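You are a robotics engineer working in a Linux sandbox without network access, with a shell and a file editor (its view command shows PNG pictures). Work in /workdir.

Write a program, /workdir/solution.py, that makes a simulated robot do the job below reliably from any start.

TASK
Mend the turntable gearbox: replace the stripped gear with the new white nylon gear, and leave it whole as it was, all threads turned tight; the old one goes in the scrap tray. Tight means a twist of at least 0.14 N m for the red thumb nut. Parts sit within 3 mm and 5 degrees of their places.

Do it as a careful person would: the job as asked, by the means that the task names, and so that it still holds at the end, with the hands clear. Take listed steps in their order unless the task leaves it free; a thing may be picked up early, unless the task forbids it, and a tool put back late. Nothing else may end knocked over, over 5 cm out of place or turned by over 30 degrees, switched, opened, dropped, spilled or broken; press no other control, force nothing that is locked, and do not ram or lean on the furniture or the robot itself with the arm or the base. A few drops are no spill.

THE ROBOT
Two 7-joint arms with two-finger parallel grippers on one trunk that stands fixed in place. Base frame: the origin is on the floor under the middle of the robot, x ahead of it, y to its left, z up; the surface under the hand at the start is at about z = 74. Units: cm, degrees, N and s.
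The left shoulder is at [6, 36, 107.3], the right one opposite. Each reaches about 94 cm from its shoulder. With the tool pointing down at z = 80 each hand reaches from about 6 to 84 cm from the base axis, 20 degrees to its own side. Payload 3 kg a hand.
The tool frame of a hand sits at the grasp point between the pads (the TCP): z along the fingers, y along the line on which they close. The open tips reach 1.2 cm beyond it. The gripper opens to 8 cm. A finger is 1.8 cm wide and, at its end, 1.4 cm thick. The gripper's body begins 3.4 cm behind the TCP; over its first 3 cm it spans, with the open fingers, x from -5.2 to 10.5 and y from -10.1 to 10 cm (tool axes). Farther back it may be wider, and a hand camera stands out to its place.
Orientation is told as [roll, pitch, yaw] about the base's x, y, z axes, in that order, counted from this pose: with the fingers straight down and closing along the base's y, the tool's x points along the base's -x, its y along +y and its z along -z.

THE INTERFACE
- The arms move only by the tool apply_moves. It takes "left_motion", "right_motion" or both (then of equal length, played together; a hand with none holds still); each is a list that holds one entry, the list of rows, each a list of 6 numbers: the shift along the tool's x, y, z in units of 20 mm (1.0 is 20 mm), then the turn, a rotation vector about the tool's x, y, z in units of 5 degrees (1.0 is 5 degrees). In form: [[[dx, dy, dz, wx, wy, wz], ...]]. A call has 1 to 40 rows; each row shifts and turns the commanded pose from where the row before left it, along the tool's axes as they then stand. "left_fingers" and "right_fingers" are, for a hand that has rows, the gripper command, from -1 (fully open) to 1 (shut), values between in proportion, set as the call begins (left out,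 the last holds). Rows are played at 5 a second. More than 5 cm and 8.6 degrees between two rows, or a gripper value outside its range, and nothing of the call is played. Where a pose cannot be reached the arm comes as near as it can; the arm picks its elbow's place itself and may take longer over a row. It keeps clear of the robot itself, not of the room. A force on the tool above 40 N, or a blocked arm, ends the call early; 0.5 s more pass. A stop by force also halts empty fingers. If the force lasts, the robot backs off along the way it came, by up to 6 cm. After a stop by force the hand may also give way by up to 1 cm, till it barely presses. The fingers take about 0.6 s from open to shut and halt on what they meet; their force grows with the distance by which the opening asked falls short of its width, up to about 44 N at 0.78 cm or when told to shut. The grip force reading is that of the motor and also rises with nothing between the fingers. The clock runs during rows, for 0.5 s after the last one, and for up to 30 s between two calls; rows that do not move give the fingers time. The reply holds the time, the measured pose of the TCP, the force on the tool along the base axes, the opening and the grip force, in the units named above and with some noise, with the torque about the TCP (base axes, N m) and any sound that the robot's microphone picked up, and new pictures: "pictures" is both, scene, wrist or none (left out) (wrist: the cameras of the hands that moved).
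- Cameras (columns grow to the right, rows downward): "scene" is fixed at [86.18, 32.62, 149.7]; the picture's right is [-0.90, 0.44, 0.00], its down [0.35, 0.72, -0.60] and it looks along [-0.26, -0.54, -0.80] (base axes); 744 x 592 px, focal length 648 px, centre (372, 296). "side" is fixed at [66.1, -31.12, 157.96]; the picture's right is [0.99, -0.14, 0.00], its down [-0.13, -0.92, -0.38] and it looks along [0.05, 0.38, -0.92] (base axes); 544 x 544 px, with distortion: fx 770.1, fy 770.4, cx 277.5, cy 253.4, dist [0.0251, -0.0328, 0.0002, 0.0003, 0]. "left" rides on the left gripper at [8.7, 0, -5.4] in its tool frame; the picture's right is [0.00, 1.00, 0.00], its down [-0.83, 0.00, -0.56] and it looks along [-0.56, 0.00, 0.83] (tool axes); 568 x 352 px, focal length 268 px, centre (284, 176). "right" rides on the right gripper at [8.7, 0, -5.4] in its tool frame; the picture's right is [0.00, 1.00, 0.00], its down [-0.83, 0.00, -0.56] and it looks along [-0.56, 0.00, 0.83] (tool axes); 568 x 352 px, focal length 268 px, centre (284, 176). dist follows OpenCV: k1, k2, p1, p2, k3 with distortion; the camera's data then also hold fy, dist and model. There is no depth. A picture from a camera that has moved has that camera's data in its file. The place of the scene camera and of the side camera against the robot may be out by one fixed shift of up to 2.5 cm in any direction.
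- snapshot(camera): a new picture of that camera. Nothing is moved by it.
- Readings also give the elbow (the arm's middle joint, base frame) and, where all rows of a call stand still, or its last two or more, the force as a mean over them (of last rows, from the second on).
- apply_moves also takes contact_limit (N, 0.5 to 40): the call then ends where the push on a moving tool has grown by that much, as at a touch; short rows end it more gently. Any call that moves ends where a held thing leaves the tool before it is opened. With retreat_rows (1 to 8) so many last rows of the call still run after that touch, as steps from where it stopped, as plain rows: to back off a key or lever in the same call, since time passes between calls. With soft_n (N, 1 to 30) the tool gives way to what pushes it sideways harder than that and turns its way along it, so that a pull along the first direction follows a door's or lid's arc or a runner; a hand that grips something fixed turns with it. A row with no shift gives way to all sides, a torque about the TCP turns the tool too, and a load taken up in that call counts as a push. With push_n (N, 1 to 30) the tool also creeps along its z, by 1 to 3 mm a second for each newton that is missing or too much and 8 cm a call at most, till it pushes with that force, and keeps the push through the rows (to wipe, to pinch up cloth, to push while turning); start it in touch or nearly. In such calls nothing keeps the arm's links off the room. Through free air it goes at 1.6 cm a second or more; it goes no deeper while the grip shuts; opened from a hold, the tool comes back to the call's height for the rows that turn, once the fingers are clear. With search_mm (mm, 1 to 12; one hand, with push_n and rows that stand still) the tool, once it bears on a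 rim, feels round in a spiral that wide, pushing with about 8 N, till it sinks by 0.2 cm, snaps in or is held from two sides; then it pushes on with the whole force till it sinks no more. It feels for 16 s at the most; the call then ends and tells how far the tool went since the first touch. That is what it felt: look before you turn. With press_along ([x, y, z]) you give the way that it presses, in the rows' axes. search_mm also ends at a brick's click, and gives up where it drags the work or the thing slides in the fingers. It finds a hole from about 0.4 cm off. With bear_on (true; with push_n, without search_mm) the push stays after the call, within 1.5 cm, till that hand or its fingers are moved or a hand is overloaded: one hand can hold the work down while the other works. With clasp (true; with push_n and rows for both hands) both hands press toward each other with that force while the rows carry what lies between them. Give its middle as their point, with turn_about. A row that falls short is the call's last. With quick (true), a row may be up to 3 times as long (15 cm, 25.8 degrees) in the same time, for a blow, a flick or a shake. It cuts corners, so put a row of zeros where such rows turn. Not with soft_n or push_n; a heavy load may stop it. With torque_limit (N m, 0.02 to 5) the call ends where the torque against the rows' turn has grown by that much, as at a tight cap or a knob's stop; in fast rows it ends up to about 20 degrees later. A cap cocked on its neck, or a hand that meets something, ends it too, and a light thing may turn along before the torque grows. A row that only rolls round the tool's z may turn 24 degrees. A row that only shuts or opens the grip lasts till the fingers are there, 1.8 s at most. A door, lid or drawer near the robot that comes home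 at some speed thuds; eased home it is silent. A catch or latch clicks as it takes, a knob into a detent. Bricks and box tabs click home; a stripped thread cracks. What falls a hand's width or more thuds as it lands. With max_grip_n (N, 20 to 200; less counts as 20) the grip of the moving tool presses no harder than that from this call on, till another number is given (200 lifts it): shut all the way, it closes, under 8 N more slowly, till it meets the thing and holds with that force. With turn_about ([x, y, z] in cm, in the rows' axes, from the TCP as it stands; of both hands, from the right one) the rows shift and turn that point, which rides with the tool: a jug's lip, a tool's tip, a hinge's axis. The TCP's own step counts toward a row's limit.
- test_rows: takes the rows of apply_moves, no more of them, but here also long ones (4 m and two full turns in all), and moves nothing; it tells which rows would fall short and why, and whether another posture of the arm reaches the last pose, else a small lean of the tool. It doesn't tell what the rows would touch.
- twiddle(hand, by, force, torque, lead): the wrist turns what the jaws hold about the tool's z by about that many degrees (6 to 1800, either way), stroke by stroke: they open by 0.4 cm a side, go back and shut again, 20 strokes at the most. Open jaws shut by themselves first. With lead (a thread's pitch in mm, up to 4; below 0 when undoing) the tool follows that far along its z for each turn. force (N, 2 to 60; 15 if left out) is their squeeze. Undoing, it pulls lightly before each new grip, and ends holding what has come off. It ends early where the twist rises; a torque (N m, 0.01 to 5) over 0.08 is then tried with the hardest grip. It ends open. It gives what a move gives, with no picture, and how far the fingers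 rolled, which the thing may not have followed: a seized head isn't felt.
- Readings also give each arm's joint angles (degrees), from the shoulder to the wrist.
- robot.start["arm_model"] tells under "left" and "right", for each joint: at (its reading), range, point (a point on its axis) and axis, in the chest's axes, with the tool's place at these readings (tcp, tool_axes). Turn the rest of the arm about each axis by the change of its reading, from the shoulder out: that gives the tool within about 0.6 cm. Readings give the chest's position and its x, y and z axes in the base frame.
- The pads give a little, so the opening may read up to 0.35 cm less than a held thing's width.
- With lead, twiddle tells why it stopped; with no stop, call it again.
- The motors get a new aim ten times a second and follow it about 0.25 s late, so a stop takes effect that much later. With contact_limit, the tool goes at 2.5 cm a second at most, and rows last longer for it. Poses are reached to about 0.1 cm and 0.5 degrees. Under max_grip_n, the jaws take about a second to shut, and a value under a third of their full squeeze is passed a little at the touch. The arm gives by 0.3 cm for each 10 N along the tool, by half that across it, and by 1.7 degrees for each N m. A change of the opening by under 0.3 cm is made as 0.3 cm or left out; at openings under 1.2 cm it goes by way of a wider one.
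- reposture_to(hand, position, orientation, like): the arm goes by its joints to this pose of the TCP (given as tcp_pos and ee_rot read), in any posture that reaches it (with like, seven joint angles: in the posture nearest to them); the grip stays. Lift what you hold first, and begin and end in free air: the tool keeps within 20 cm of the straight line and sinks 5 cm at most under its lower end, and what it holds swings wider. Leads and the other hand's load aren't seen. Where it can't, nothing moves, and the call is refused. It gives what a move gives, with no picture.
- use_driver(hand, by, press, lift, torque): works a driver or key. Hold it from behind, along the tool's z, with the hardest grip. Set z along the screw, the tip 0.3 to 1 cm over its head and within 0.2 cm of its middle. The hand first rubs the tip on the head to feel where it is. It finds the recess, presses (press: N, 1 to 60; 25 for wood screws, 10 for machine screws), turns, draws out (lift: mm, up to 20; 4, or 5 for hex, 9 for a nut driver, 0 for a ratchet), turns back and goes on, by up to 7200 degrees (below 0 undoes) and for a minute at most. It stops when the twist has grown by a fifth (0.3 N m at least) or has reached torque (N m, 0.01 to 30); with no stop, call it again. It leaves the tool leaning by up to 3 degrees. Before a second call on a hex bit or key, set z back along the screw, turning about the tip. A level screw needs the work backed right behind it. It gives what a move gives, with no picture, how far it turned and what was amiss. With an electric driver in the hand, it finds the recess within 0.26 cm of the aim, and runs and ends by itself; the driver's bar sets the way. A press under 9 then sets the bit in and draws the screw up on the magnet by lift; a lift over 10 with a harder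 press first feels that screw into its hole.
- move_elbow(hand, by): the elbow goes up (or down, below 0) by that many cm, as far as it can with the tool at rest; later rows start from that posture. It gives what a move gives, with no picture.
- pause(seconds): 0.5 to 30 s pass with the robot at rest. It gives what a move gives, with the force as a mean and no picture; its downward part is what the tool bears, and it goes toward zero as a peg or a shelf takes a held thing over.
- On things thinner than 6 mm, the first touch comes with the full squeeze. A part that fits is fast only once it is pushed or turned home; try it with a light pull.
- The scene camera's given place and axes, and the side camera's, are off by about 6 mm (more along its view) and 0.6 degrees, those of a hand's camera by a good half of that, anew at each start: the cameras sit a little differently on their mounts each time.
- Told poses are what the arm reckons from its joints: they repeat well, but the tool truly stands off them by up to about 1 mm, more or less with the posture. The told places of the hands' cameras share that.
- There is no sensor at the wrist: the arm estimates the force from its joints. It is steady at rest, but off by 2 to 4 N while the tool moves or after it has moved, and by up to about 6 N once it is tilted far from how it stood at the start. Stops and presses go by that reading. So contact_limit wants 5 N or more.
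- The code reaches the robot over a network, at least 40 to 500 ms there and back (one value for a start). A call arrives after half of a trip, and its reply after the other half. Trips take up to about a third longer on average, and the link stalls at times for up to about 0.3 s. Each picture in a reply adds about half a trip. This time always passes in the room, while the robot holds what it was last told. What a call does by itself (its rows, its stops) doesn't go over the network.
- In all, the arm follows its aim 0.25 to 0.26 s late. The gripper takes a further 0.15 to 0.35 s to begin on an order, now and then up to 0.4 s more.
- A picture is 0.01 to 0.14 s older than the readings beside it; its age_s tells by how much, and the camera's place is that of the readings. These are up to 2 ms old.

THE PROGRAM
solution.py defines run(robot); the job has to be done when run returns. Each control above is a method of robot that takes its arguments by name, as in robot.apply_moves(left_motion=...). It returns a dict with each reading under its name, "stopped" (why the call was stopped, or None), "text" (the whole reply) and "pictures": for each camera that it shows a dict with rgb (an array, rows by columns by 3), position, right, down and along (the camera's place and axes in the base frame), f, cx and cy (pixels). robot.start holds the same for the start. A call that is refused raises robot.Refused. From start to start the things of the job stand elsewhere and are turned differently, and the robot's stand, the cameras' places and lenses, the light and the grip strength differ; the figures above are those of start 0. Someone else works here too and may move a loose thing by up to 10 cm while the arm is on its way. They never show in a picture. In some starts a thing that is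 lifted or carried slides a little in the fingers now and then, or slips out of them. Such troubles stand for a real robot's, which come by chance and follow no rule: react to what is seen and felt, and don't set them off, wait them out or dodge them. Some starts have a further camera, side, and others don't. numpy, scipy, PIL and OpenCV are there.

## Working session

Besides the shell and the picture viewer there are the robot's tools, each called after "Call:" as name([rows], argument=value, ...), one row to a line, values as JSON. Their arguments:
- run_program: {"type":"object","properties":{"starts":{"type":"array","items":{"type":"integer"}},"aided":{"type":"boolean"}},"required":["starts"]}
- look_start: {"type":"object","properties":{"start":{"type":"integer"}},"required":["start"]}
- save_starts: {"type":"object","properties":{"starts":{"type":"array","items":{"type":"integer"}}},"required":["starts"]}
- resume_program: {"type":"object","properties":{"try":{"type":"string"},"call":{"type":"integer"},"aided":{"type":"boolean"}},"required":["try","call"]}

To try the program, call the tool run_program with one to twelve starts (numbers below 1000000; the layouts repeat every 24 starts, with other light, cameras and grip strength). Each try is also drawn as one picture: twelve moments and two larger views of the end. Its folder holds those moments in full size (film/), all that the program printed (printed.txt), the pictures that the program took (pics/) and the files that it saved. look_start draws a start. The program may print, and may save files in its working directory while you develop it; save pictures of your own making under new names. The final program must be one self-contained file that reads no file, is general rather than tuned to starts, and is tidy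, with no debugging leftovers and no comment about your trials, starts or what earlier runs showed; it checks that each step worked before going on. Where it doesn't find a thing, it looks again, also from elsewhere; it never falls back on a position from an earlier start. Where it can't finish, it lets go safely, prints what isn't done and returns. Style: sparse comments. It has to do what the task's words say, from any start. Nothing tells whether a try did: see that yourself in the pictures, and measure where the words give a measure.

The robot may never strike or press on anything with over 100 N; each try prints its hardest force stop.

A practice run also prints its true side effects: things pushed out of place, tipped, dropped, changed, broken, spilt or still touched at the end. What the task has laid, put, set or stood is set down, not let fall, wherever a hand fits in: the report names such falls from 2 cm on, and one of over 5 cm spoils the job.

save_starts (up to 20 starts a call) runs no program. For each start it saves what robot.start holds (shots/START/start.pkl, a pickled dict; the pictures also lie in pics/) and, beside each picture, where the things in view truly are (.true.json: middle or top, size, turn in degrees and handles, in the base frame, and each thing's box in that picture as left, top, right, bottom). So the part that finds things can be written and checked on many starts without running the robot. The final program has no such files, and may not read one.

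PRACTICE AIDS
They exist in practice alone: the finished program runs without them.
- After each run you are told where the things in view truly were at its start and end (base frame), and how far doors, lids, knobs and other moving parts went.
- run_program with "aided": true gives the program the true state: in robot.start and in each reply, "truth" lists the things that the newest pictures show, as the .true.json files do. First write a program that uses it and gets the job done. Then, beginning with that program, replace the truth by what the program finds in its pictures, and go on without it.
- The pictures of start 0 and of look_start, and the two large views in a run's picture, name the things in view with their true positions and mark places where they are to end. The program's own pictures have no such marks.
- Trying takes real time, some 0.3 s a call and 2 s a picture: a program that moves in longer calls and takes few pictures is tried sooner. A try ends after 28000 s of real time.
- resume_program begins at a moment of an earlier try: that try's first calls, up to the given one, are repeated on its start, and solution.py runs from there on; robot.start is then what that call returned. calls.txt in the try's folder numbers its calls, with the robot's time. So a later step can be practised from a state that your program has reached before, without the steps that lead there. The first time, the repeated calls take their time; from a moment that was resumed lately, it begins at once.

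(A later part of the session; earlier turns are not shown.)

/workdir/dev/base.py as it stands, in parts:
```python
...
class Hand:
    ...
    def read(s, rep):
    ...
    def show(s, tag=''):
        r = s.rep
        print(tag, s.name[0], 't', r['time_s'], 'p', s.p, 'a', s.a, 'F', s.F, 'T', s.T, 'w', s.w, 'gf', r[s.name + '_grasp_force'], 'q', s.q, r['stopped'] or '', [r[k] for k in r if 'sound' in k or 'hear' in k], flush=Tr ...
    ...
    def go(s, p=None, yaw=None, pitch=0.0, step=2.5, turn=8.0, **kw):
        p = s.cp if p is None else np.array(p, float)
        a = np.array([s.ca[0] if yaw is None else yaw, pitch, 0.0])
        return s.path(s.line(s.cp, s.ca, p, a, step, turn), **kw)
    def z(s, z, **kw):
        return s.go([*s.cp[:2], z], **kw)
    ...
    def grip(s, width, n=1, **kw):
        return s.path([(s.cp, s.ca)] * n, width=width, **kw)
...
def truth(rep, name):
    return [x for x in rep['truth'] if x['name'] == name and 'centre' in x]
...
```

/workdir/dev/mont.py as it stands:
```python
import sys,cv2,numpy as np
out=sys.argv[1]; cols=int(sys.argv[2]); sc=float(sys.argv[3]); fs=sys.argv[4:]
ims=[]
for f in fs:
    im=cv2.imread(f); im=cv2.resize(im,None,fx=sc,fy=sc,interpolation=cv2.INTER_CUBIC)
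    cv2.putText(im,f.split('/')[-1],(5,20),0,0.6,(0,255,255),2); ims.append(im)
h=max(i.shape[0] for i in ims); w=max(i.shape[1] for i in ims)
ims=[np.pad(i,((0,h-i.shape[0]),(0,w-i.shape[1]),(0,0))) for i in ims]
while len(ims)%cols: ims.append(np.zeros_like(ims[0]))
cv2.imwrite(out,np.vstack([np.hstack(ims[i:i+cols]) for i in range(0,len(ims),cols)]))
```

Call:
resume_program(try="012_start1", call=260, aided=true)

```text
start 1: the program ran to its end; ended at 736 s after 22 calls; force stops 0; side effects: none; picture: runs/013_start1/film.png
truly, at the start (base frame, cm): gearbox case middle [66.6, -4.0, 77.4], turned -15.0 degrees; brass gear middle [63.2, -5.0, 78.4], turned -15.0 degrees; white nylon gear middle [78.6, 9.5, 75.0], turned 0.0 degrees; black gear middle [69.7, -6.7, 78.4], turned -15.0 degrees; gearbox cover middle [66.1, -5.8, 79.8], turned -15.0 degrees; red thumb nut middle [59.2, -3.9, 80.9], turned -15.0 degrees; red thumb nut middle [73.1, -7.6, 80.9], turned -15.0 degrees; stripped gear middle [66.4, -5.8, 78.4], turned -15.0 degrees; scrap tray top [71.9, -18.5, 74.4], turned -88.0 degrees; blue t-shirt middle [74.5, 28.4, 76.6], its own corners (two of the hem, then the upper outer ends) [[65.7, 33.1, 74.2], [77.3, 21.3, 74.2], [79.2, 23.5, 75.6], [72.3, 35.8, 74.1]], the middle of its top edge [85.2, 22.0, 74.8], 20% lying open; scrap tray middle [71.9, -18.5, 75.4], turned -88.0 degrees; orange t-shirt middle [76.5, -36.5, 76.6], its own corners (two of the hem, then the upper outer ends) [[77.9, -26.6, 74.2], [70.8, -41.6, 74.2], [73.5, -42.6, 75.6], [82.7, -31.9, 74.1]], the middle of its top edge [74.1, -48.8, 74.8], 20% lying open
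truly, at the end (base frame, cm): gearbox case middle [66.1, -3.8, 77.4], turned -13.0 degrees; brass gear middle [62.8, -4.8, 78.4], turned -13.0 degrees; white nylon gear middle [78.6, 9.5, 75.0], turned 0.0 degrees; black gear middle [69.3, -6.4, 78.4], turned -13.0 degrees; gearbox cover middle [65.7, -5.6, 79.8], turned -14.0 degrees; red thumb nut middle [58.7, -3.8, 80.9], turned 77.0 degrees; red thumb nut middle [63.1, -15.8, 74.8], turned 24.0 degrees; stripped gear middle [66.0, -5.6, 78.4], turned -13.0 degrees; scrap tray top [71.9, -18.5, 74.4], turned -88.0 degrees; scrap tray middle [71.9, -18.5, 75.4], turned -88.0 degrees; blue t-shirt middle [74.5, 28.4, 76.6], its own corners (two of the hem, then the upper outer ends) [[65.7, 33.1, 74.2], [77.3, 21.3, 74.2], [79.2, 23.5, 75.6], [72.3, 35.8, 74.1]], the middle of its top edge [85.2, 22.0, 74.8], 20% lying open; rack jaw middle [88.5, 7.5, 76.5], turned 165.0 degrees; orange t-shirt middle [76.5, -36.5, 76.6], its own corners (two of the hem, then the upper outer ends) [[77.9, -26.6, 74.2], [70.8, -41.6, 74.2], [73.5, -42.6, 75.6], [82.7, -31.9, 74.1]], the middle of its top edge [74.1, -48.8, 74.8], 20% lying open; folded teal t-shirt middle [73.4, 53.1, 77.1], turned -89.0 degrees; folded teal t-shirt middle [73.7, 52.3, 75.0], turned -91.0 degrees
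0.1 581.1 [91.2 -0.2  0. ] [-0.01  0.34 -0.1 ] ['fingers rolled: 1.0', 'strokes: 2', 'stopped: the twist at the wrist rose to the torque asked for'] [([58.9, -3.7, 80.9], 83.0), ([66.3, -3.7, 77.4], -14.0)]
0.14 593.0 [90.  -0.1  0. ] [0.15 0.19 0.05] ['fingers rolled: 2.0', 'strokes: 2', 'stopped: the twist at the wrist rose to the torque asked for'] [([58.9, -3.7, 80.9], 81.0), ([66.3, -3.7, 77.4], -14.0)]
0.2 604.9 [88.1  0.1  0.1] [ 0.04 -0.08 -0.08] ['fingers rolled: 1.0', 'strokes: 2', 'stopped: the twist at the wrist rose to the torque asked for'] [([58.9, -3.7, 80.9], 81.0), ([66.3, -3.7, 77.4], -14.0)]
0.2 616.8 [86.8  0.1  0. ] [-0.01  0.    0.06] ['fingers rolled: 2.0', 'strokes: 2', 'stopped: the twist at the wrist rose to the torque asked for'] [([58.9, -3.7, 80.9], 80.0), ([66.3, -3.7, 77.4], -14.0)]
0.25 634.3 [-1.8  0.  -0.1] [ 0.16 -0.05  0.  ] ['fingers rolled: 90.0', 'strokes: 3'] [([58.9, -3.7, 80.9], 78.0), ([66.3, -3.7, 77.4], -14.0)]
0.3 643.7 [-91.9   0.1  -0.2] [ 0.28 -0.06 -0.11] ['fingers rolled: 90.0', 'strokes: 2'] [([58.9, -3.7, 80.9], 78.0), ([66.3, -3.7, 77.4], -14.0)]
0.35 665.5 [-61.6   0.3  -0.1] [ 0.29 -0.13  0.13] ['fingers rolled: 90.0', 'strokes: 2'] [([58.8, -3.7, 80.9], 78.0), ([66.3, -3.7, 77.4], -14.0)]
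0.4 680.0 [-91.6   0.3  -0.4] [ 0.07  0.19 -0.08] ['fingers rolled: 90.0', 'strokes: 2'] [([58.8, -3.8, 80.9], 78.0), ([66.2, -3.8, 77.4], -14.0)]
0.5 701.4 [-61.6   0.4   0. ] [0.22 0.11 0.03] ['fingers rolled: 90.0', 'strokes: 2'] [([58.7, -3.8, 80.9], 77.0), ([66.2, -3.8, 77.4], -14.0)]
0.6 715.2 [-91.5   0.4  -0.5] [ 0.15 -0.03 -0.1 ] ['fingers rolled: 90.0', 'strokes: 2'] [([58.7, -3.8, 80.9], 77.0), ([66.1, -3.8, 77.4], -14.0)]
0.8 736.0 [-61.6   0.4  -0.6] [-0.19  0.05  0.01] ['fingers rolled: 90.0', 'strokes: 2'] [([58.7, -3.8, 80.9], 77.0), ([66.1, -3.8, 77.4], -13.0)]
```

```bash
cd /workdir && cat > dev/e10.py <<'E'
def extra(rep):
    return [l for l in rep['text'].split('\n') if not l.startswith(('left', 'right', 'chest', 'time'))]
def run(robot):
    H = Hand(robot, 'right')
    H.go(None, 200, turn=20); H.show()
    H.grip(0, max_grip_n=200); H.grip(0)
    H.show()
    H.go(None, 20, turn=15); H.show()
    for k in range(28):
        rep = H.go(None, H.ca[0] - 3.0)
        t1 = H.T[2]
        H.read(robot.pause(seconds=0.5))
        r = robot.snapshot(camera='scene')
        print('%.1f %.1f  Tz %.2f %.2f' % (H.ca[0], H.a[0], t1, H.T[2]), H.F, H.w, extra(rep), [(x['yaw']) for x in truth(r, 'red thumb nut') + truth(r, 'gearbox case') if x['centre'][1] > -10])
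E
cat dev/base.py dev/e10.py > solution.py
```

```text
(no output)
```

Call:
resume_program(try="012_start1", call=259, aided=true)

```text
start 1: the program ran to its end; ended at 601 s after 88 calls; force stops 0; side effects: drive nut is still touched; picture: runs/014_start1/film.png
truly, at the start (base frame, cm): gearbox case middle [66.6, -4.0, 77.4], turned -15.0 degrees; brass gear middle [63.2, -5.0, 78.4], turned -15.0 degrees; white nylon gear middle [78.6, 9.5, 75.0], turned 0.0 degrees; black gear middle [69.7, -6.7, 78.4], turned -15.0 degrees; gearbox cover middle [66.1, -5.8, 79.8], turned -15.0 degrees; red thumb nut middle [59.2, -3.9, 80.9], turned -15.0 degrees; red thumb nut middle [73.1, -7.6, 80.9], turned -15.0 degrees; stripped gear middle [66.4, -5.8, 78.4], turned -15.0 degrees; scrap tray top [71.9, -18.5, 74.4], turned -88.0 degrees; blue t-shirt middle [74.5, 28.4, 76.6], its own corners (two of the hem, then the upper outer ends) [[65.7, 33.1, 74.2], [77.3, 21.3, 74.2], [79.2, 23.5, 75.6], [72.3, 35.8, 74.1]], the middle of its top edge [85.2, 22.0, 74.8], 20% lying open; scrap tray middle [71.9, -18.5, 75.4], turned -88.0 degrees; orange t-shirt middle [76.5, -36.5, 76.6], its own corners (two of the hem, then the upper outer ends) [[77.9, -26.6, 74.2], [70.8, -41.6, 74.2], [73.5, -42.6, 75.6], [82.7, -31.9, 74.1]], the middle of its top edge [74.1, -48.8, 74.8], 20% lying open
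truly, at the end (base frame, cm): gearbox case middle [66.4, -3.8, 77.4], turned -15.0 degrees; brass gear middle [63.1, -4.7, 78.4], turned -15.0 degrees; white nylon gear middle [78.6, 9.5, 75.0], turned 0.0 degrees; black gear middle [69.5, -6.4, 78.4], turned -15.0 degrees; gearbox cover middle [65.9, -5.5, 79.8], turned -15.0 degrees; red thumb nut middle [59.0, -3.7, 80.9], turned 70.0 degrees; red thumb nut middle [63.1, -15.8, 74.8], turned 24.0 degrees; stripped gear middle [66.3, -5.6, 78.4], turned -15.0 degrees; scrap tray top [71.9, -18.5, 74.4], turned -88.0 degrees; scrap tray middle [71.9, -18.5, 75.4], turned -88.0 degrees; blue t-shirt middle [74.5, 28.4, 76.6], its own corners (two of the hem, then the upper outer ends) [[65.7, 33.1, 74.2], [77.3, 21.3, 74.2], [79.2, 23.5, 75.6], [72.3, 35.8, 74.1]], the middle of its top edge [85.2, 22.0, 74.8], 20% lying open; rack jaw middle [88.5, 7.5, 76.5], turned 165.0 degrees; orange t-shirt middle [76.5, -36.5, 76.6], its own corners (two of the hem, then the upper outer ends) [[77.9, -26.6, 74.2], [70.8, -41.6, 74.2], [73.5, -42.6, 75.6], [82.7, -31.9, 74.1]], the middle of its top edge [74.1, -48.8, 74.8], 20% lying open; folded teal t-shirt middle [73.4, 53.1, 77.1], turned -89.0 degrees; folded teal t-shirt middle [73.7, 52.3, 75.0], turned -91.0 degrees
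 r t 538.2 p [59.04 -3.73 81.98] a [199.9  -0.1   0.4] F [ 0.2 -1.  -1.3] T [ 0.34  0.11 -0.13] w 3.28 gf 0.0 q [   1.1   38.8   31.5  109.5  -31.    40.5 -148.7]  []
 r t 540.4 p [59.02 -3.76 81.96] a [199.7  -0.1   0.5] F [ 0.1  0.2 -1.2] T [ 0.09  0.01 -0.04] w 2.03 gf 39.7 q [   1.2   38.8   31.4  109.6  -31.    40.5 -148.5]  []
 r t 543.4 p [58.99 -3.77 81.91] a [19.3 -0.1 -0.1] F [-0.3  1.8  0.4] T [-0.04  0.24  0.05] w 2.03 gf 40.5 q [ 32.2  33.4  -0.9 111.3   0.7  35.3  11.5]  []
17.0 16.6  Tz 0.00 -0.01 [-0.5  1.9  1.3] 2.03 [] [111.0, -15.0]
14.0 13.9  Tz -0.02 -0.03 [1.9 1.  0. ] 2.03 [] [109.0, -15.0]
11.0 10.9  Tz 0.08 0.04 [0.1 1.  1.5] 2.03 [] [106.0, -15.0]
8.0 7.8  Tz 0.03 0.07 [-0.2 -0.7  1.5] 2.03 [] [103.0, -15.0]
5.0 4.8  Tz 0.19 0.12 [-0.7 -1.4  2.1] 2.03 [] [100.0, -15.0]
2.0 1.9  Tz 0.06 0.03 [-1.1 -0.1  0.4] 2.03 [] [97.0, -15.0]
-1.0 -1.2  Tz 0.03 0.08 [-0.6 -0.1  0. ] 2.03 [] [94.0, -15.0]
-4.0 -4.3  Tz 0.13 0.07 [-0.5  0.5 -0.5] 2.03 [] [91.0, -15.0]
-7.0 -7.3  Tz 0.18 -0.12 [-0.4 -0.1  0.9] 2.03 [] [88.0, -15.0]
-10.0 -10.2  Tz 0.15 -0.02 [-1.2 -1.   0.9] 2.03 [] [86.0, -15.0]
-13.0 -13.0  Tz 0.21 0.05 [-0.4 -0.9  0. ] 2.03 [] [85.0, -15.0]
-16.0 -16.0  Tz 0.13 0.02 [ 0.9 -2.1  0.6] 2.03 [] [83.0, -15.0]
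-19.0 -19.0  Tz 0.15 0.05 [ 3.4  0.1 -1.2] 2.03 [] [81.0, -15.0]
-22.0 -22.1  Tz 0.10 0.07 [-0.8 -0.5 -0.5] 2.03 [] [79.0, -15.0]
-25.0 -25.0  Tz 0.41 0.25 [ 3.1  1.1 -1.2] 2.03 [] [77.0, -15.0]
-28.0 -28.1  Tz 0.29 0.16 [ 0.3  0.3 -1.1] 2.03 [] [76.0, -15.0]
-31.0 -30.9  Tz 0.26 0.12 [ 3.8  2.8 -1.2] 2.03 [] [74.0, -15.0]
-34.0 -34.1  Tz 0.47 0.25 [1.1 0.  0.2] 2.03 [] [72.0, -15.0]
-37.0 -37.0  Tz 0.27 0.06 [-0.8  0.   0.5] 2.03 [] [72.0, -15.0]
-40.0 -40.1  Tz 0.18 0.07 [-2.   1.   1.8] 2.07 [] [72.0, -15.0]
-43.0 -43.0  Tz 0.08 -0.01 [-2.6  1.6 -0.1] 2.07 [] [72.0, -15.0]
-46.0 -46.2  Tz 0.19 0.10 [ 1.3  2.3 -1.7] 2.03 [] [71.0, -15.0]
-49.0 -49.2  Tz 0.10 0.03 [-0.6  0.9  1.5] 2.03 [] [71.0, -15.0]
-52.0 -52.2  Tz 0.15 0.07 [2.3 1.1 0.2] 2.03 [] [71.0, -15.0]
-55.0 -55.0  Tz 0.35 0.22 [-3.2 -0.8  0.7] 2.03 [] [71.0, -15.0]
-58.0 -57.9  Tz 0.22 0.16 [-1.6  1.   1.1] 2.03 [] [71.0, -15.0]
-61.0 -61.0  Tz 0.29 0.12 [ 0.8 -0.1 -0.1] 2.03 [] [70.0, -15.0]
-64.0 -64.2  Tz 0.17 0.07 [-1.3 -0.2  0.8] 2.03 [] [70.0, -15.0]
```

```bash
cd /workdir && cat > dev/e10.py <<'E'
def extra(rep):
    return [l for l in rep['text'].split('\n') if not l.startswith(('left', 'right', 'chest', 'time'))]
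def run(robot):
    H = Hand(robot, 'right')
    def st(tag):
        r = robot.snapshot(camera='scene')
        print(tag, '%.1f Tz %.2f' % (H.a[0], H.T[2]), H.w, H.rep['right_grasp_force'], extra(H.rep), [(x['yaw']) for x in truth(r, 'red thumb nut') + truth(r, 'gearbox case') if x['centre'][1] > -10])
    H.go(None, 200, turn=20)
    H.grip(0, max_grip_n=20); H.grip(0)
    H.go(None, 30, turn=15); st('free')
    H.go(None, -10, turn=4); st('20')
    H.go(None, -70, turn=4); st('20')
    for f, turn in ((25, 4), (30, 4), (35, 4), (200, 4), (200, 4), (200, 12), (200, 20), (200, 2)):
        H.grip(3.2); H.go(None, 90, turn=20); H.grip(0, max_grip_n=f); H.grip(0); st('re')
        H.go(None, 30, turn=turn); st(f)
        H.go(None, -30, turn=turn); st(f)
    H.grip(3.2); H.z(86)
E
cat dev/base.py dev/e10.py > solution.py
```

```text
(no output)
```

Call:
resume_program(try="012_start1", call=259, aided=true)

```text
start 1: the program ran to its end; ended at 656 s after 83 calls; force stops 0; side effects: none; picture: runs/015_start1/film.png
truly, at the start (base frame, cm): gearbox case middle [66.6, -4.0, 77.4], turned -15.0 degrees; brass gear middle [63.2, -5.0, 78.4], turned -15.0 degrees; white nylon gear middle [78.6, 9.5, 75.0], turned 0.0 degrees; black gear middle [69.7, -6.7, 78.4], turned -15.0 degrees; gearbox cover middle [66.1, -5.8, 79.8], turned -15.0 degrees; red thumb nut middle [59.2, -3.9, 80.9], turned -15.0 degrees; red thumb nut middle [73.1, -7.6, 80.9], turned -15.0 degrees; stripped gear middle [66.4, -5.8, 78.4], turned -15.0 degrees; scrap tray top [71.9, -18.5, 74.4], turned -88.0 degrees; blue t-shirt middle [74.5, 28.4, 76.6], its own corners (two of the hem, then the upper outer ends) [[65.7, 33.1, 74.2], [77.3, 21.3, 74.2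], [79.2, 23.5, 75.6], [72.3, 35.8, 74.1]], the middle of its top edge [85.2, 22.0, 74.8], 20% lying open; scrap tray middle [71.9, -18.5, 75.4], turned -88.0 degrees; orange t-shirt middle [76.5, -36.5, 76.6], its own corners (two of the hem, then the upper outer ends) [[77.9, -26.6, 74.2], [70.8, -41.6, 74.2], [73.5, -42.6, 75.6], [82.7, -31.9, 74.1]], the middle of its top edge [74.1, -48.8, 74.8], 20% lying open
truly, at the end (base frame, cm): gearbox case middle [66.4, -3.8, 77.4], turned -16.0 degrees; brass gear middle [63.0, -4.7, 78.4], turned -16.0 degrees; white nylon gear middle [78.6, 9.5, 75.0], turned 0.0 degrees; black gear middle [69.5, -6.5, 78.4], turned -16.0 degrees; gearbox cover middle [65.9, -5.5, 79.8], turned -16.0 degrees; red thumb nut middle [59.0, -3.5, 80.9], turned 56.0 degrees; red thumb nut middle [63.1, -15.8, 74.8], turned 24.0 degrees; stripped gear middle [66.2, -5.6, 78.4], turned -16.0 degrees; scrap tray top [71.9, -18.5, 74.4], turned -88.0 degrees; scrap tray middle [71.9, -18.5, 75.4], turned -88.0 degrees; blue t-shirt middle [74.5, 28.4, 76.6], its own corners (two of the hem, then the upper outer ends) [[65.7, 33.1, 74.2], [77.3, 21.3, 74.2], [79.2, 23.5, 75.6], [72.3, 35.8, 74.1]], the middle of its top edge [85.2, 22.0, 74.8], 20% lying open; rack jaw middle [88.5, 7.5, 76.5], turned 165.0 degrees; orange t-shirt middle [76.5, -36.5, 76.6], its own corners (two of the hem, then the upper outer ends) [[77.9, -26.6, 74.2], [70.8, -41.6, 74.2], [73.5, -42.6, 75.6], [82.7, -31.9, 74.1]], the middle of its top edge [74.1, -48.8, 74.8], 20% lying open; folded teal t-shirt middle [73.4, 53.1, 77.1], turned -89.0 degrees; folded teal t-shirt middle [73.7, 52.3, 75.0], turned -91.0 degrees
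free 29.6 Tz 0.00 2.07 18.6 [] [125.0, -15.0]
20 -10.2 Tz -0.10 2.07 20.1 [] [92.0, -15.0]
20 -70.0 Tz 0.06 2.11 20.0 [] [85.0, -15.0]
re 89.9 Tz 0.18 2.07 22.9 [] [85.0, -15.0]
25 29.6 Tz -0.04 2.07 23.4 [] [83.0, -15.0]
25 -30.0 Tz 0.01 2.07 24.0 [] [82.0, -15.0]
re 89.7 Tz -0.06 2.07 26.9 [] [82.0, -15.0]
30 29.9 Tz 0.06 2.07 26.4 [] [80.0, -15.0]
30 -30.0 Tz 0.29 2.07 27.7 [] [79.0, -15.0]
re 89.6 Tz -0.01 2.07 32.0 [] [79.0, -15.0]
35 29.8 Tz -0.08 2.03 31.2 [] [76.0, -15.0]
35 -29.9 Tz 0.21 2.07 31.7 [] [75.0, -15.0]
re 89.6 Tz 0.02 2.07 39.7 [] [75.0, -15.0]
200 30.1 Tz 0.25 2.03 39.9 [] [72.0, -15.0]
200 -29.8 Tz 0.15 2.07 39.5 [] [71.0, -15.0]
re 89.5 Tz 0.03 2.03 40.1 [] [71.0, -15.0]
200 30.2 Tz 0.32 2.03 40.3 [] [69.0, -15.0]
200 -30.1 Tz 0.17 2.03 39.6 [] [68.0, -15.0]
re 89.7 Tz 0.04 2.07 39.7 [] [68.0, -15.0]
200 30.0 Tz 0.22 2.07 39.5 [] [67.0, -15.0]
200 -30.3 Tz 0.07 2.03 40.3 [] [65.0, -15.0]
re 89.7 Tz 0.05 2.03 40.0 [] [65.0, -15.0]
200 29.7 Tz 0.24 2.07 39.4 [] [60.0, -16.0]
200 -30.2 Tz 0.20 2.03 39.6 [] [58.0, -16.0]
re 89.6 Tz 0.05 2.07 39.5 [] [58.0, -16.0]
200 30.2 Tz 0.07 2.03 40.4 [] [57.0, -17.0]
200 -29.6 Tz 0.28 2.03 39.8 [] [56.0, -16.0]
```

```bash
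cd /workdir && cat > dev/e10.py <<'E'
def extra(rep):
    return [l for l in rep['text'].split('\n') if not l.startswith(('left', 'right', 'chest', 'time'))]
def run(robot):
    H = Hand(robot, 'right')
    def st(tag):
        r = robot.snapshot(camera='scene')
        print(tag, '%.1f Tz %.2f' % (H.a[0], H.T[2]), H.w, H.rep['right_grasp_force'], extra(H.rep), [(x['yaw']) for x in truth(r, 'red thumb nut') + truth(r, 'gearbox case') if x['centre'][1] > -10])
    def series(n, d=16):
        v = []
        for k in range(n):
            H.go(None, H.ca[0] - d, turn=8); v.append(H.T[2])
        return v
    H.go(None, 200, turn=20)
    H.grip(0, max_grip_n=200); H.grip(0)
    H.go(None, -30, turn=8); st('first')
    A, B = [], []
    for k in range(3):
        H.grip(3.2); H.go(None, 170, turn=20); A += series(14)
        H.go(None, 170, turn=20); H.grip(0); H.grip(0); B += series(14); st('slip')
    print('free', np.mean(A), np.std(A), 'slip', np.mean(B), np.std(B))
    for lim in (0.1, 0.15, 0.2, 0.25, 0.3, 0.35):
        out = []
        for g in (3.2, 0):
            H.grip(3.2); H.go(None, 100, turn=20); H.grip(g); H.grip(g)
            H.go(None, -20, turn=8, torque_limit=lim); out.append((round(100 - H.a[0]), H.rep['stopped'] is not None))
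        st(str((lim, out)))
    for k in range(5):
        H.grip(3.2); H.go(None, 170, turn=20); H.grip(0); H.grip(0); H.go(None, -60, turn=23); st('fast')
    H.grip(3.2); H.z(86)
E
cat dev/base.py dev/e10.py > solution.py
```

```text
(no output)
```

Call:
resume_program(try="012_start1", call=259, aided=true)

```text
start 1: the program ran to its end; ended at 787 s after 205 calls; force stops 1, the hardest at 40 N; side effects: none; picture: runs/016_start1/film.png
truly, at the start (base frame, cm): gearbox case middle [66.6, -4.0, 77.4], turned -15.0 degrees; brass gear middle [63.2, -5.0, 78.4], turned -15.0 degrees; white nylon gear middle [78.6, 9.5, 75.0], turned 0.0 degrees; black gear middle [69.7, -6.7, 78.4], turned -15.0 degrees; gearbox cover middle [66.1, -5.8, 79.8], turned -15.0 degrees; red thumb nut middle [59.2, -3.9, 80.9], turned -15.0 degrees; red thumb nut middle [73.1, -7.6, 80.9], turned -15.0 degrees; stripped gear middle [66.4, -5.8, 78.4], turned -15.0 degrees; scrap tray top [71.9, -18.5, 74.4], turned -88.0 degrees; blue t-shirt middle [74.5, 28.4, 76.6], its own corners (two of the hem, then the upper outer ends) [[65.7, 33.1, 74.2], [77.3, 21.3, 74.2], [79.2, 23.5, 75.6], [72.3, 35.8, 74.1]], the middle of its top edge [85.2, 22.0, 74.8], 20% lying open; scrap tray middle [71.9, -18.5, 75.4], turned -88.0 degrees; orange t-shirt middle [76.5, -36.5, 76.6], its own corners (two of the hem, then the upper outer ends) [[77.9, -26.6, 74.2], [70.8, -41.6, 74.2], [73.5, -42.6, 75.6], [82.7, -31.9, 74.1]], the middle of its top edge [74.1, -48.8, 74.8], 20% lying open
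truly, at the end (base frame, cm): gearbox case middle [65.9, -6.3, 77.4], turned -36.0 degrees; brass gear middle [62.4, -6.1, 78.4], turned -35.0 degrees; white nylon gear middle [78.6, 9.5, 75.0], turned 0.0 degrees; black gear middle [67.9, -9.9, 78.4], turned -33.0 degrees; gearbox cover middle [64.8, -7.8, 79.8], turned -36.0 degrees; red thumb nut middle [59.0, -3.6, 80.9], turned 28.0 degrees; red thumb nut middle [63.1, -15.8, 74.8], turned 24.0 degrees; stripped gear middle [65.1, -7.9, 78.4], turned -34.0 degrees; scrap tray top [71.5, -20.9, 74.4], turned -82.0 degrees; scrap tray middle [71.5, -20.9, 75.4], turned -82.0 degrees; blue t-shirt middle [74.5, 28.4, 76.6], its own corners (two of the hem, then the upper outer ends) [[65.7, 33.1, 74.2], [77.3, 21.3, 74.2], [79.2, 23.5, 75.6], [72.3, 35.8, 74.1]], the middle of its top edge [85.2, 22.0, 74.8], 20% lying open; rack jaw middle [88.5, 7.5, 76.5], turned 165.0 degrees; orange t-shirt middle [76.5, -36.5, 76.6], its own corners (two of the hem, then the upper outer ends) [[77.9, -26.6, 74.2], [70.8, -41.6, 74.2], [73.5, -42.6, 75.6], [82.7, -31.9, 74.1]], the middle of its top edge [74.1, -48.8, 74.8], 20% lying open; folded teal t-shirt middle [73.4, 53.1, 77.1], turned -89.0 degrees; folded teal t-shirt middle [73.7, 52.3, 75.0], turned -91.0 degrees
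first -29.9 Tz 0.22 2.03 40.1 [] [74.0, -15.0]
slip -54.0 Tz 0.10 2.07 40.4 [] [66.0, -15.0]
slip -53.9 Tz 0.19 2.07 39.9 [] [63.0, -15.0]
slip -53.8 Tz 0.12 2.07 39.9 [] [61.0, -15.0]
free 0.006428571428571429 0.05630788782482004 slip 0.1880952380952381 0.07135551819813422
(0.1, [(120, False), (1, True)]) 99.0 Tz -0.18 2.03 40.1 ['stopped in row 2 (right hand): the torque grew by the amount asked; the commanded pose is now the measured one'] [61.0, -15.0]
(0.15, [(120, False), (1, True)]) 99.1 Tz -0.19 2.03 40.3 ['stopped in row 2 (right hand): the torque grew by the amount asked; the commanded pose is now the measured one'] [62.0, -15.0]
(0.2, [(120, False), (1, True)]) 98.8 Tz -0.15 2.03 39.8 ['stopped in row 2 (right hand): the torque grew by the amount asked; the commanded pose is now the measured one'] [62.0, -15.0]
(0.25, [(120, False), (1, True)]) 98.7 Tz -0.14 2.03 40.1 ['stopped in row 2 (right hand): the torque grew by the amount asked; the commanded pose is now the measured one'] [63.0, -15.0]
(0.3, [(120, False), (8, True)]) 91.5 Tz 0.02 2.03 39.9 ['stopped in row 3 (right hand): the torque grew by the amount asked; the commanded pose is now the measured one'] [63.0, -15.0]
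(0.35, [(120, False), (7, True)]) 93.2 Tz -0.17 2.07 40.4 ['stopped in row 3 (right hand): the torque grew by the amount asked; the commanded pose is now the measured one'] [63.0, -15.0]
fast -59.6 Tz 0.09 2.07 40.1 [] [52.0, -17.0]
fast 58.2 Tz 0.06 2.03 40.2 ['stops so far: 1, the hardest at 40 N', 'stopped in row 7 (right hand): the force on the tool passed its limit at 40 N (the readings are from after the stop); the commanded pose is now the measured one'] [48.0, -19.0]
fast -59.8 Tz 0.30 2.07 39.8 ['stops so far: 1, the hardest at 40 N'] [43.0, -22.0]
fast -59.9 Tz 0.17 2.03 39.4 ['stops so far: 1, the hardest at 40 N'] [33.0, -31.0]
fast -59.5 Tz 0.23 2.03 40.0 ['stops so far: 1, the hardest at 40 N'] [28.0, -36.0]
```

```bash
cd /workdir && ls runs/007_start1/*.png runs/003_start1/*.png runs/008_start1/*.png runs/010_start1/*.png | sed 's/runs.//' | tr '\n' ' '; python - <<'E'
import cv2,numpy as np
def crop(f,x,y,w,h,s):
    im=cv2.imread(f)[y:y+h,x:x+w]; return cv2.resize(im,None,fx=s,fy=s,interpolation=cv2.INTER_CUBIC)
E
python dev/mont.py v/m.png 3 1.0 runs/007_start1/{d0,d1,d2,d3,d4,g0}.png runs/010_start1/n{0,1,2}.png
```

```text
003_start1/a0.png 003_start1/a1.png 003_start1/a2.png 003_start1/a3.png 003_start1/a4.png 003_start1/a5.png 003_start1/a6.png 003_start1/b0.png 003_start1/b1.png 003_start1/f0.png 003_start1/f1.png 003_start1/f2.png 003_start1/f3.png 003_start1/f4.png 003_start1/f6.png 003_start1/f8.png 003_start1/film.png 007_start1/d0.png 007_start1/d1.png 007_start1/d2.png 007_start1/d3.png 007_start1/d4.png 007_start1/film.png 007_start1/g0.png 007_start1/g1.png 007_start1/g2.png 007_start1/g3.png 007_start1/g4.png 007_start1/m0.png 007_start1/m1.png 007_start1/n0.png 007_start1/n1.png 007_start1/s0.png 007_start1/s1.png 008_start1/film.png 008_start1/h0.png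 008_start1/h1.png 008_start1/h2.png 008_start1/h3.png 008_start1/h4.png 008_start1/i0.png 008_start1/i1.png 008_start1/i2.png 008_start1/i3.png 008_start1/i4.png 008_start1/i5.png 008_start1/i6.png 010_start1/film.png 010_start1/n0.png 010_start1/n1.png 010_start1/n2.png 
```

View /workdir/v/m.png

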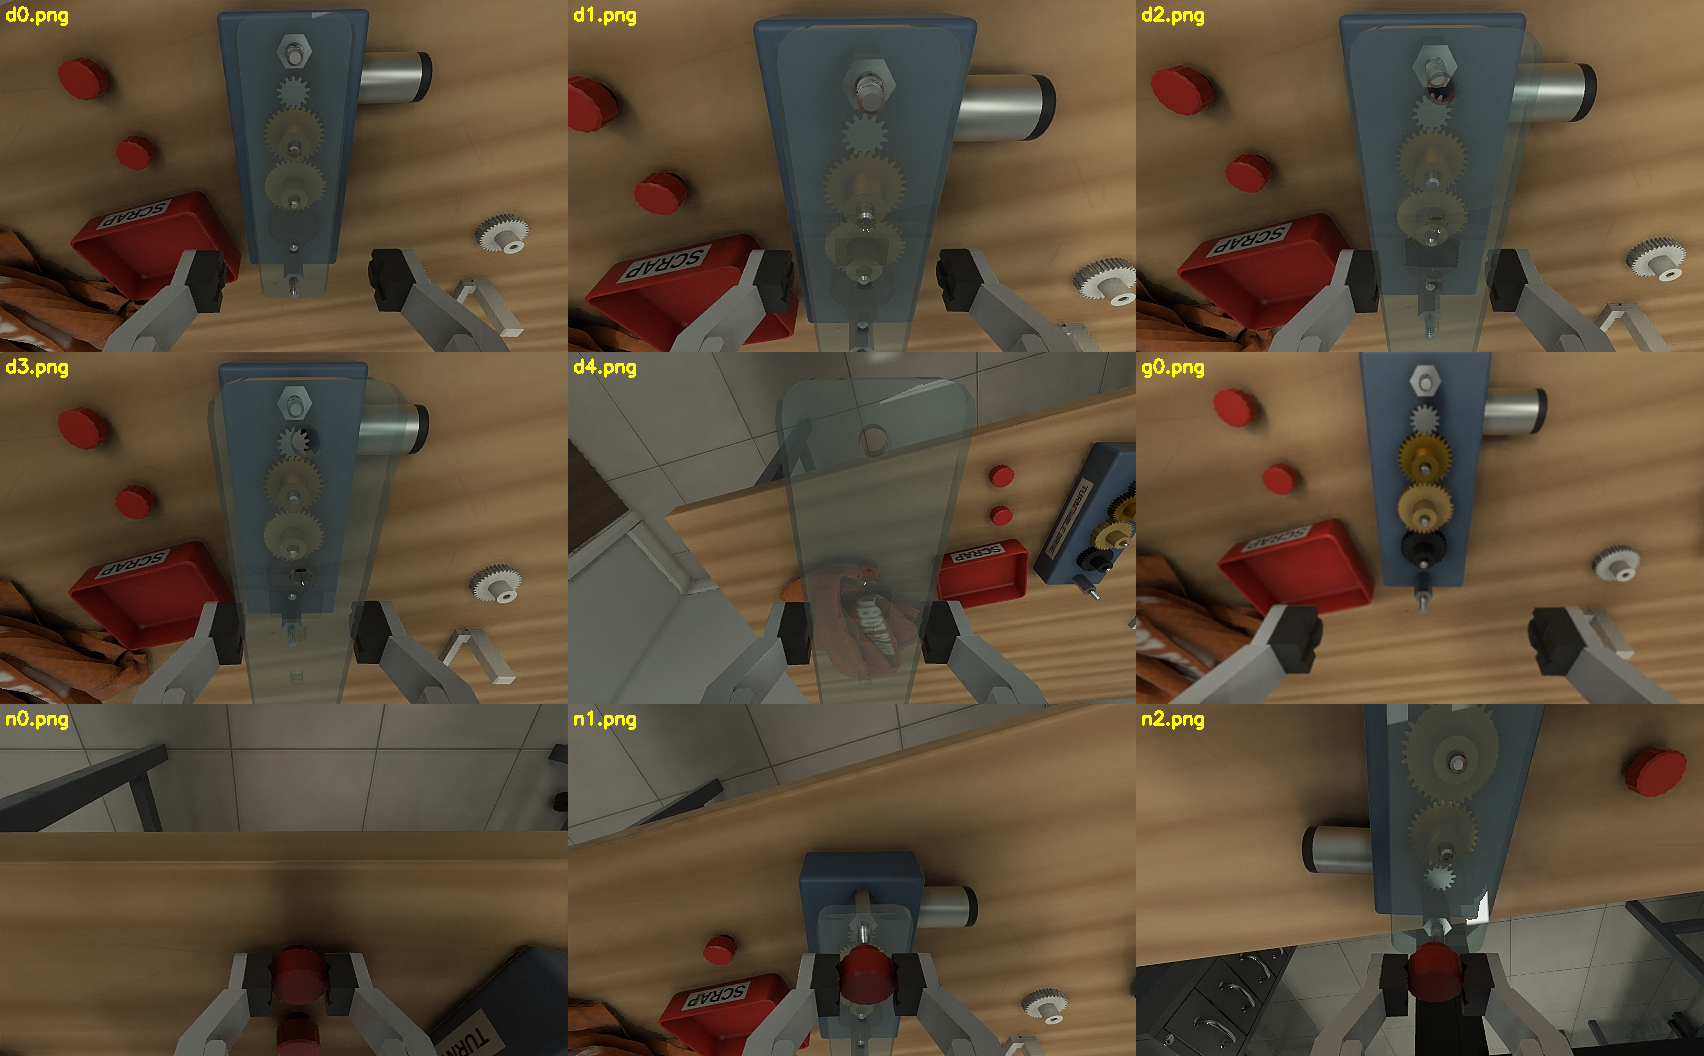

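```bash
cd /workdir && cat > dev/crop.py <<'E'
import sys,cv2,numpy as np
# out cols scale w h gamma file:x:y ...
out=sys.argv[1]; cols=int(sys.argv[2]); sc=float(sys.argv[3]); w=int(sys.argv[4]); h=int(sys.argv[5]); g=float(sys.argv[6])
ims=[]
for a in sys.argv[7:]:
    f,x,y=a.split(':'); x=int(x); y=int(y)
    im=cv2.imread(f); im=cv2.copyMakeBorder(im,h,h,w,w,cv2.BORDER_CONSTANT)[y+h-h//2:y+h+h//2,x+w-w//2:x+w+w//2]
    im=(255*(im/255.)**g).astype(np.uint8)
    im=cv2.resize(im,None,fx=sc,fy=sc,interpolation=cv2.INTER_CUBIC)
    cv2.putText(im,'/'.join(f.split('/')[-2:]),(5,15),0,0.45,(0,255,255),1); ims.append(im)
while len(ims)%cols: ims.append(np.zeros_like(ims[0]))
cv2.imwrite(out,np.vstack([np.hstack(ims[i:i+cols]) for i in range(0,len(ims),cols)]))
E
python dev/crop.py v/m.png 4 3.5 120 110 0.7 runs/010_start1/n1.png:298:260 runs/007_start1/n1.png:298:270 runs/011_start0/rv4.png:258:262 runs/011_start0/rv1.png:280:310 runs/011_start0/rv1.png:318:145 runs/011_start0/c01.png:286:275 runs/011_start0/g0.png:283:160 runs/007_start1/g0.png:290:160
```

```text
(no output)
```

View /workdir/v/m.png

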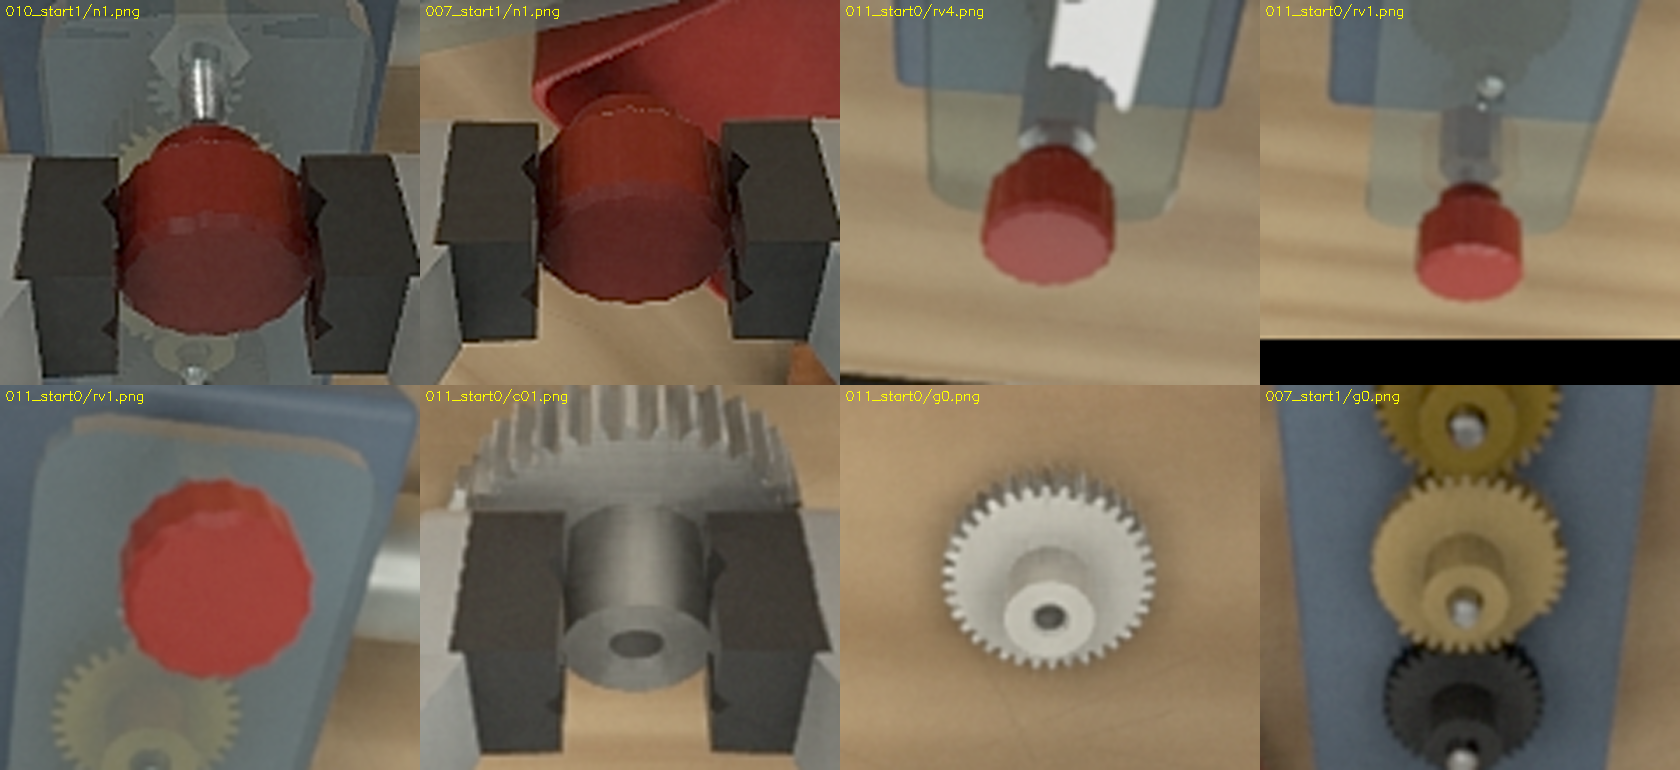

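```bash
cd /workdir && python - <<'E'
import pickle,numpy as np,cv2
np.set_printoptions(precision=2,suppress=True,linewidth=200)
s=pickle.load(open('shots/0/start.pkl','rb'))
print(list(s.keys()))
for h in ('left','right'):
    m=s['arm_model'][h]
    print(h,{k:(v if k!='joints' else [(j['at'],j['range'],j['point'],j['axis']) for j in v]) for k,v in m.items()} if isinstance(m,dict) else m)
print(s['pictures']['left'].keys())
for st in range(12):
  for h in 'rl':
    pic=pickle.load(open(f'runs/011_start{st}/{h}o.pkl','rb'))[0]
    im=cv2.GaussianBlur(pic['rgb'].astype(np.float32),(0,0),1)+8
    a=np.log(im[...,0]/im[...,1]); b=np.log(im[...,2]/im[...,1])
    ma,mb=np.median(a),np.median(b)
    m=(abs(a-ma)<.12)&(abs(b-mb)<.2)
    print(st,h,'%.2f %.2f'%(ma,mb),'frac %.2f'%m.mean(),'sd %.3f %.3f'%(a[m].std(),b[m].std()),np.median(im[m],0)-8, end=' | ' if h=='r' else '\n')
E
python dev/mont.py v/m.png 4 0.75 runs/011_start{1,2,3,4,5,6,7,8,9,10,11}/ro.png runs/011_start{3,4,9,10,11}/lo.png
```

```text
['stopped', 'text', 'time_s', 'left_tcp_pos', 'left_ee_rot', 'left_force', 'left_torque', 'left_grip_width', 'left_grasp_force', 'left_joint angles', 'left_elbow', 'right_tcp_pos', 'right_ee_rot', 'right_force', 'right_torque', 'right_grip_width', 'right_grasp_force', 'right_joint angles', 'right_elbow', 'chest position', 'chest axes', 'pictures', 'arm_model']
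left {'at': [18.14, 5.4, 4.74, 122.44, -0.57, 52.1, 23.21], 'range': [[-164.0, 164.0], [-99.0, 99.0], [-164.0, 164.0], [6.0, 174.0], [-164.0, 164.0], [-33.0, 179.0], [-209.0, 119.0]], 'point': [[6.0, 36.0, 0.0], [6.0, 36.0, 0.0], [8.83, 35.07, 31.46], [16.39, 31.88, 30.69], [48.96, 18.01, 13.65], [48.96, 18.01, 13.65], [57.06, 14.54, 2.96]], 'axis': [[0.0, 0.0, -1.0], [0.3113, 0.9503, 0.0], [-0.0895, 0.0293, -0.9956], [0.3883, 0.9215, -0.0078], [-0.726, 0.3111, 0.6132], [0.394, 0.9191, 0.0001], [-0.0012, 0.0004, 1.0]], 'slides': [False, False, False, False, False, False, False], 'tcp': [57.07, 14.54, -7.04], 'tool_axes': [[-1.0, -0.0001, -0.0012], [-0.0001, 1.0, -0.0004], [0.0012, -0.0004, -1.0]]}
right {'at': [6.71, -3.83, 5.02, 120.12, 0.4, 63.68, 11.65], 'range': [[-164.0, 164.0], [-99.0, 99.0], [-164.0, 164.0], [6.0, 174.0], [-164.0, 164.0], [-33.0, 179.0], [-209.0, 119.0]], 'point': [[6.0, -36.0, 0.0], [6.0, -36.0, 0.0], [3.9, -36.25, 31.53], [11.96, -34.57, 32.08], [49.26, -26.9, 22.46], [49.26, -26.9, 22.46], [57.89, -25.13, 11.76]], 'axis': [[0.0, 0.0, 1.0], [-0.1168, 0.9932, 0.0], [-0.0663, -0.0078, 0.9978], [-0.203, 0.9792, -0.0058], [0.8783, 0.1794, -0.4431], [-0.2, 0.9798, 0.0004], [0.0002, 0.0005, -1.0]], 'slides': [False, False, False, False, False, False, False], 'tcp': [57.89, -25.13, 1.76], 'tool_axes': [[-1.0, 0.0021, -0.0002], [0.0021, 1.0, 0.0005], [0.0002, 0.0005, -1.0]]}
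dict_keys(['position', 'right', 'down', 'along', 'f', 'cx', 'cy', 'age_s', 'rgb'])
0 r 0.19 -0.35 frac 0.67 sd 0.024 0.032 [142.11 114.58  76.65] | 0 l 0.21 -0.36 frac 0.69 sd 0.024 0.032 [153.28 120.74  80.61]
1 r 0.20 -0.35 frac 0.58 sd 0.025 0.034 [118.7   94.89  63.82] | 1 l 0.22 -0.35 frac 0.59 sd 0.025 0.036 [129.73 100.73  67.25]
2 r 0.22 -0.33 frac 0.60 sd 0.025 0.037 [129.05  99.76  68.35] | 2 l 0.11 -0.30 frac 0.59 sd 0.026 0.036 [117.18 101.53  71.86]
3 r 0.19 -0.36 frac 0.56 sd 0.026 0.039 [125.99 100.74  66.29] | 3 l 0.15 -0.32 frac 0.56 sd 0.027 0.038 [136.53 114.33  78.57]
4 r 0.17 -0.27 frac 0.57 sd 0.024 0.038 [140.66 116.09  85.17] | 4 l 0.19 -0.28 frac 0.59 sd 0.025 0.037 [150.33 121.39  88.29]
5 r 0.16 -0.31 frac 0.61 sd 0.026 0.039 [149.95 124.36  87.1 ] | 5 l 0.16 -0.29 frac 0.59 sd 0.027 0.040 [147.37 121.72  86.43]
6 r 0.18 -0.30 frac 0.67 sd 0.025 0.035 [149.43 121.35  86.63] | 6 l 0.18 -0.34 frac 0.68 sd 0.026 0.035 [139.99 114.11  78.51]
7 r 0.19 -0.32 frac 0.65 sd 0.024 0.034 [151.29 121.98  84.43] | 7 l 0.19 -0.30 frac 0.70 sd 0.023 0.031 [149.71 121.3   86.64]
8 r 0.23 -0.38 frac 0.66 sd 0.025 0.032 [163.14 126.63  82.87] | 8 l 0.19 -0.35 frac 0.65 sd 0.025 0.034 [148.28 119.42  80.16]
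9 r 0.15 -0.30 frac 0.56 sd 0.024 0.038 [133.35 112.98  80.2 ] | 9 l 0.12 -0.29 frac 0.56 sd 0.025 0.038 [123.2  105.68  75.21]
10 r 0.19 -0.34 frac 0.67 sd 0.024 0.036 [133.71 107.34  73.26] | 10 l 0.19 -0.33 frac 0.58 sd 0.026 0.038 [142.59 114.33  78.54]
11 r 0.19 -0.30 frac 0.64 sd 0.025 0.038 [175.84 142.41 102.16] | 11 l 0.11 -0.27 frac 0.55 sd 0.027 0.043 [146.89 127.35  92.53]
```

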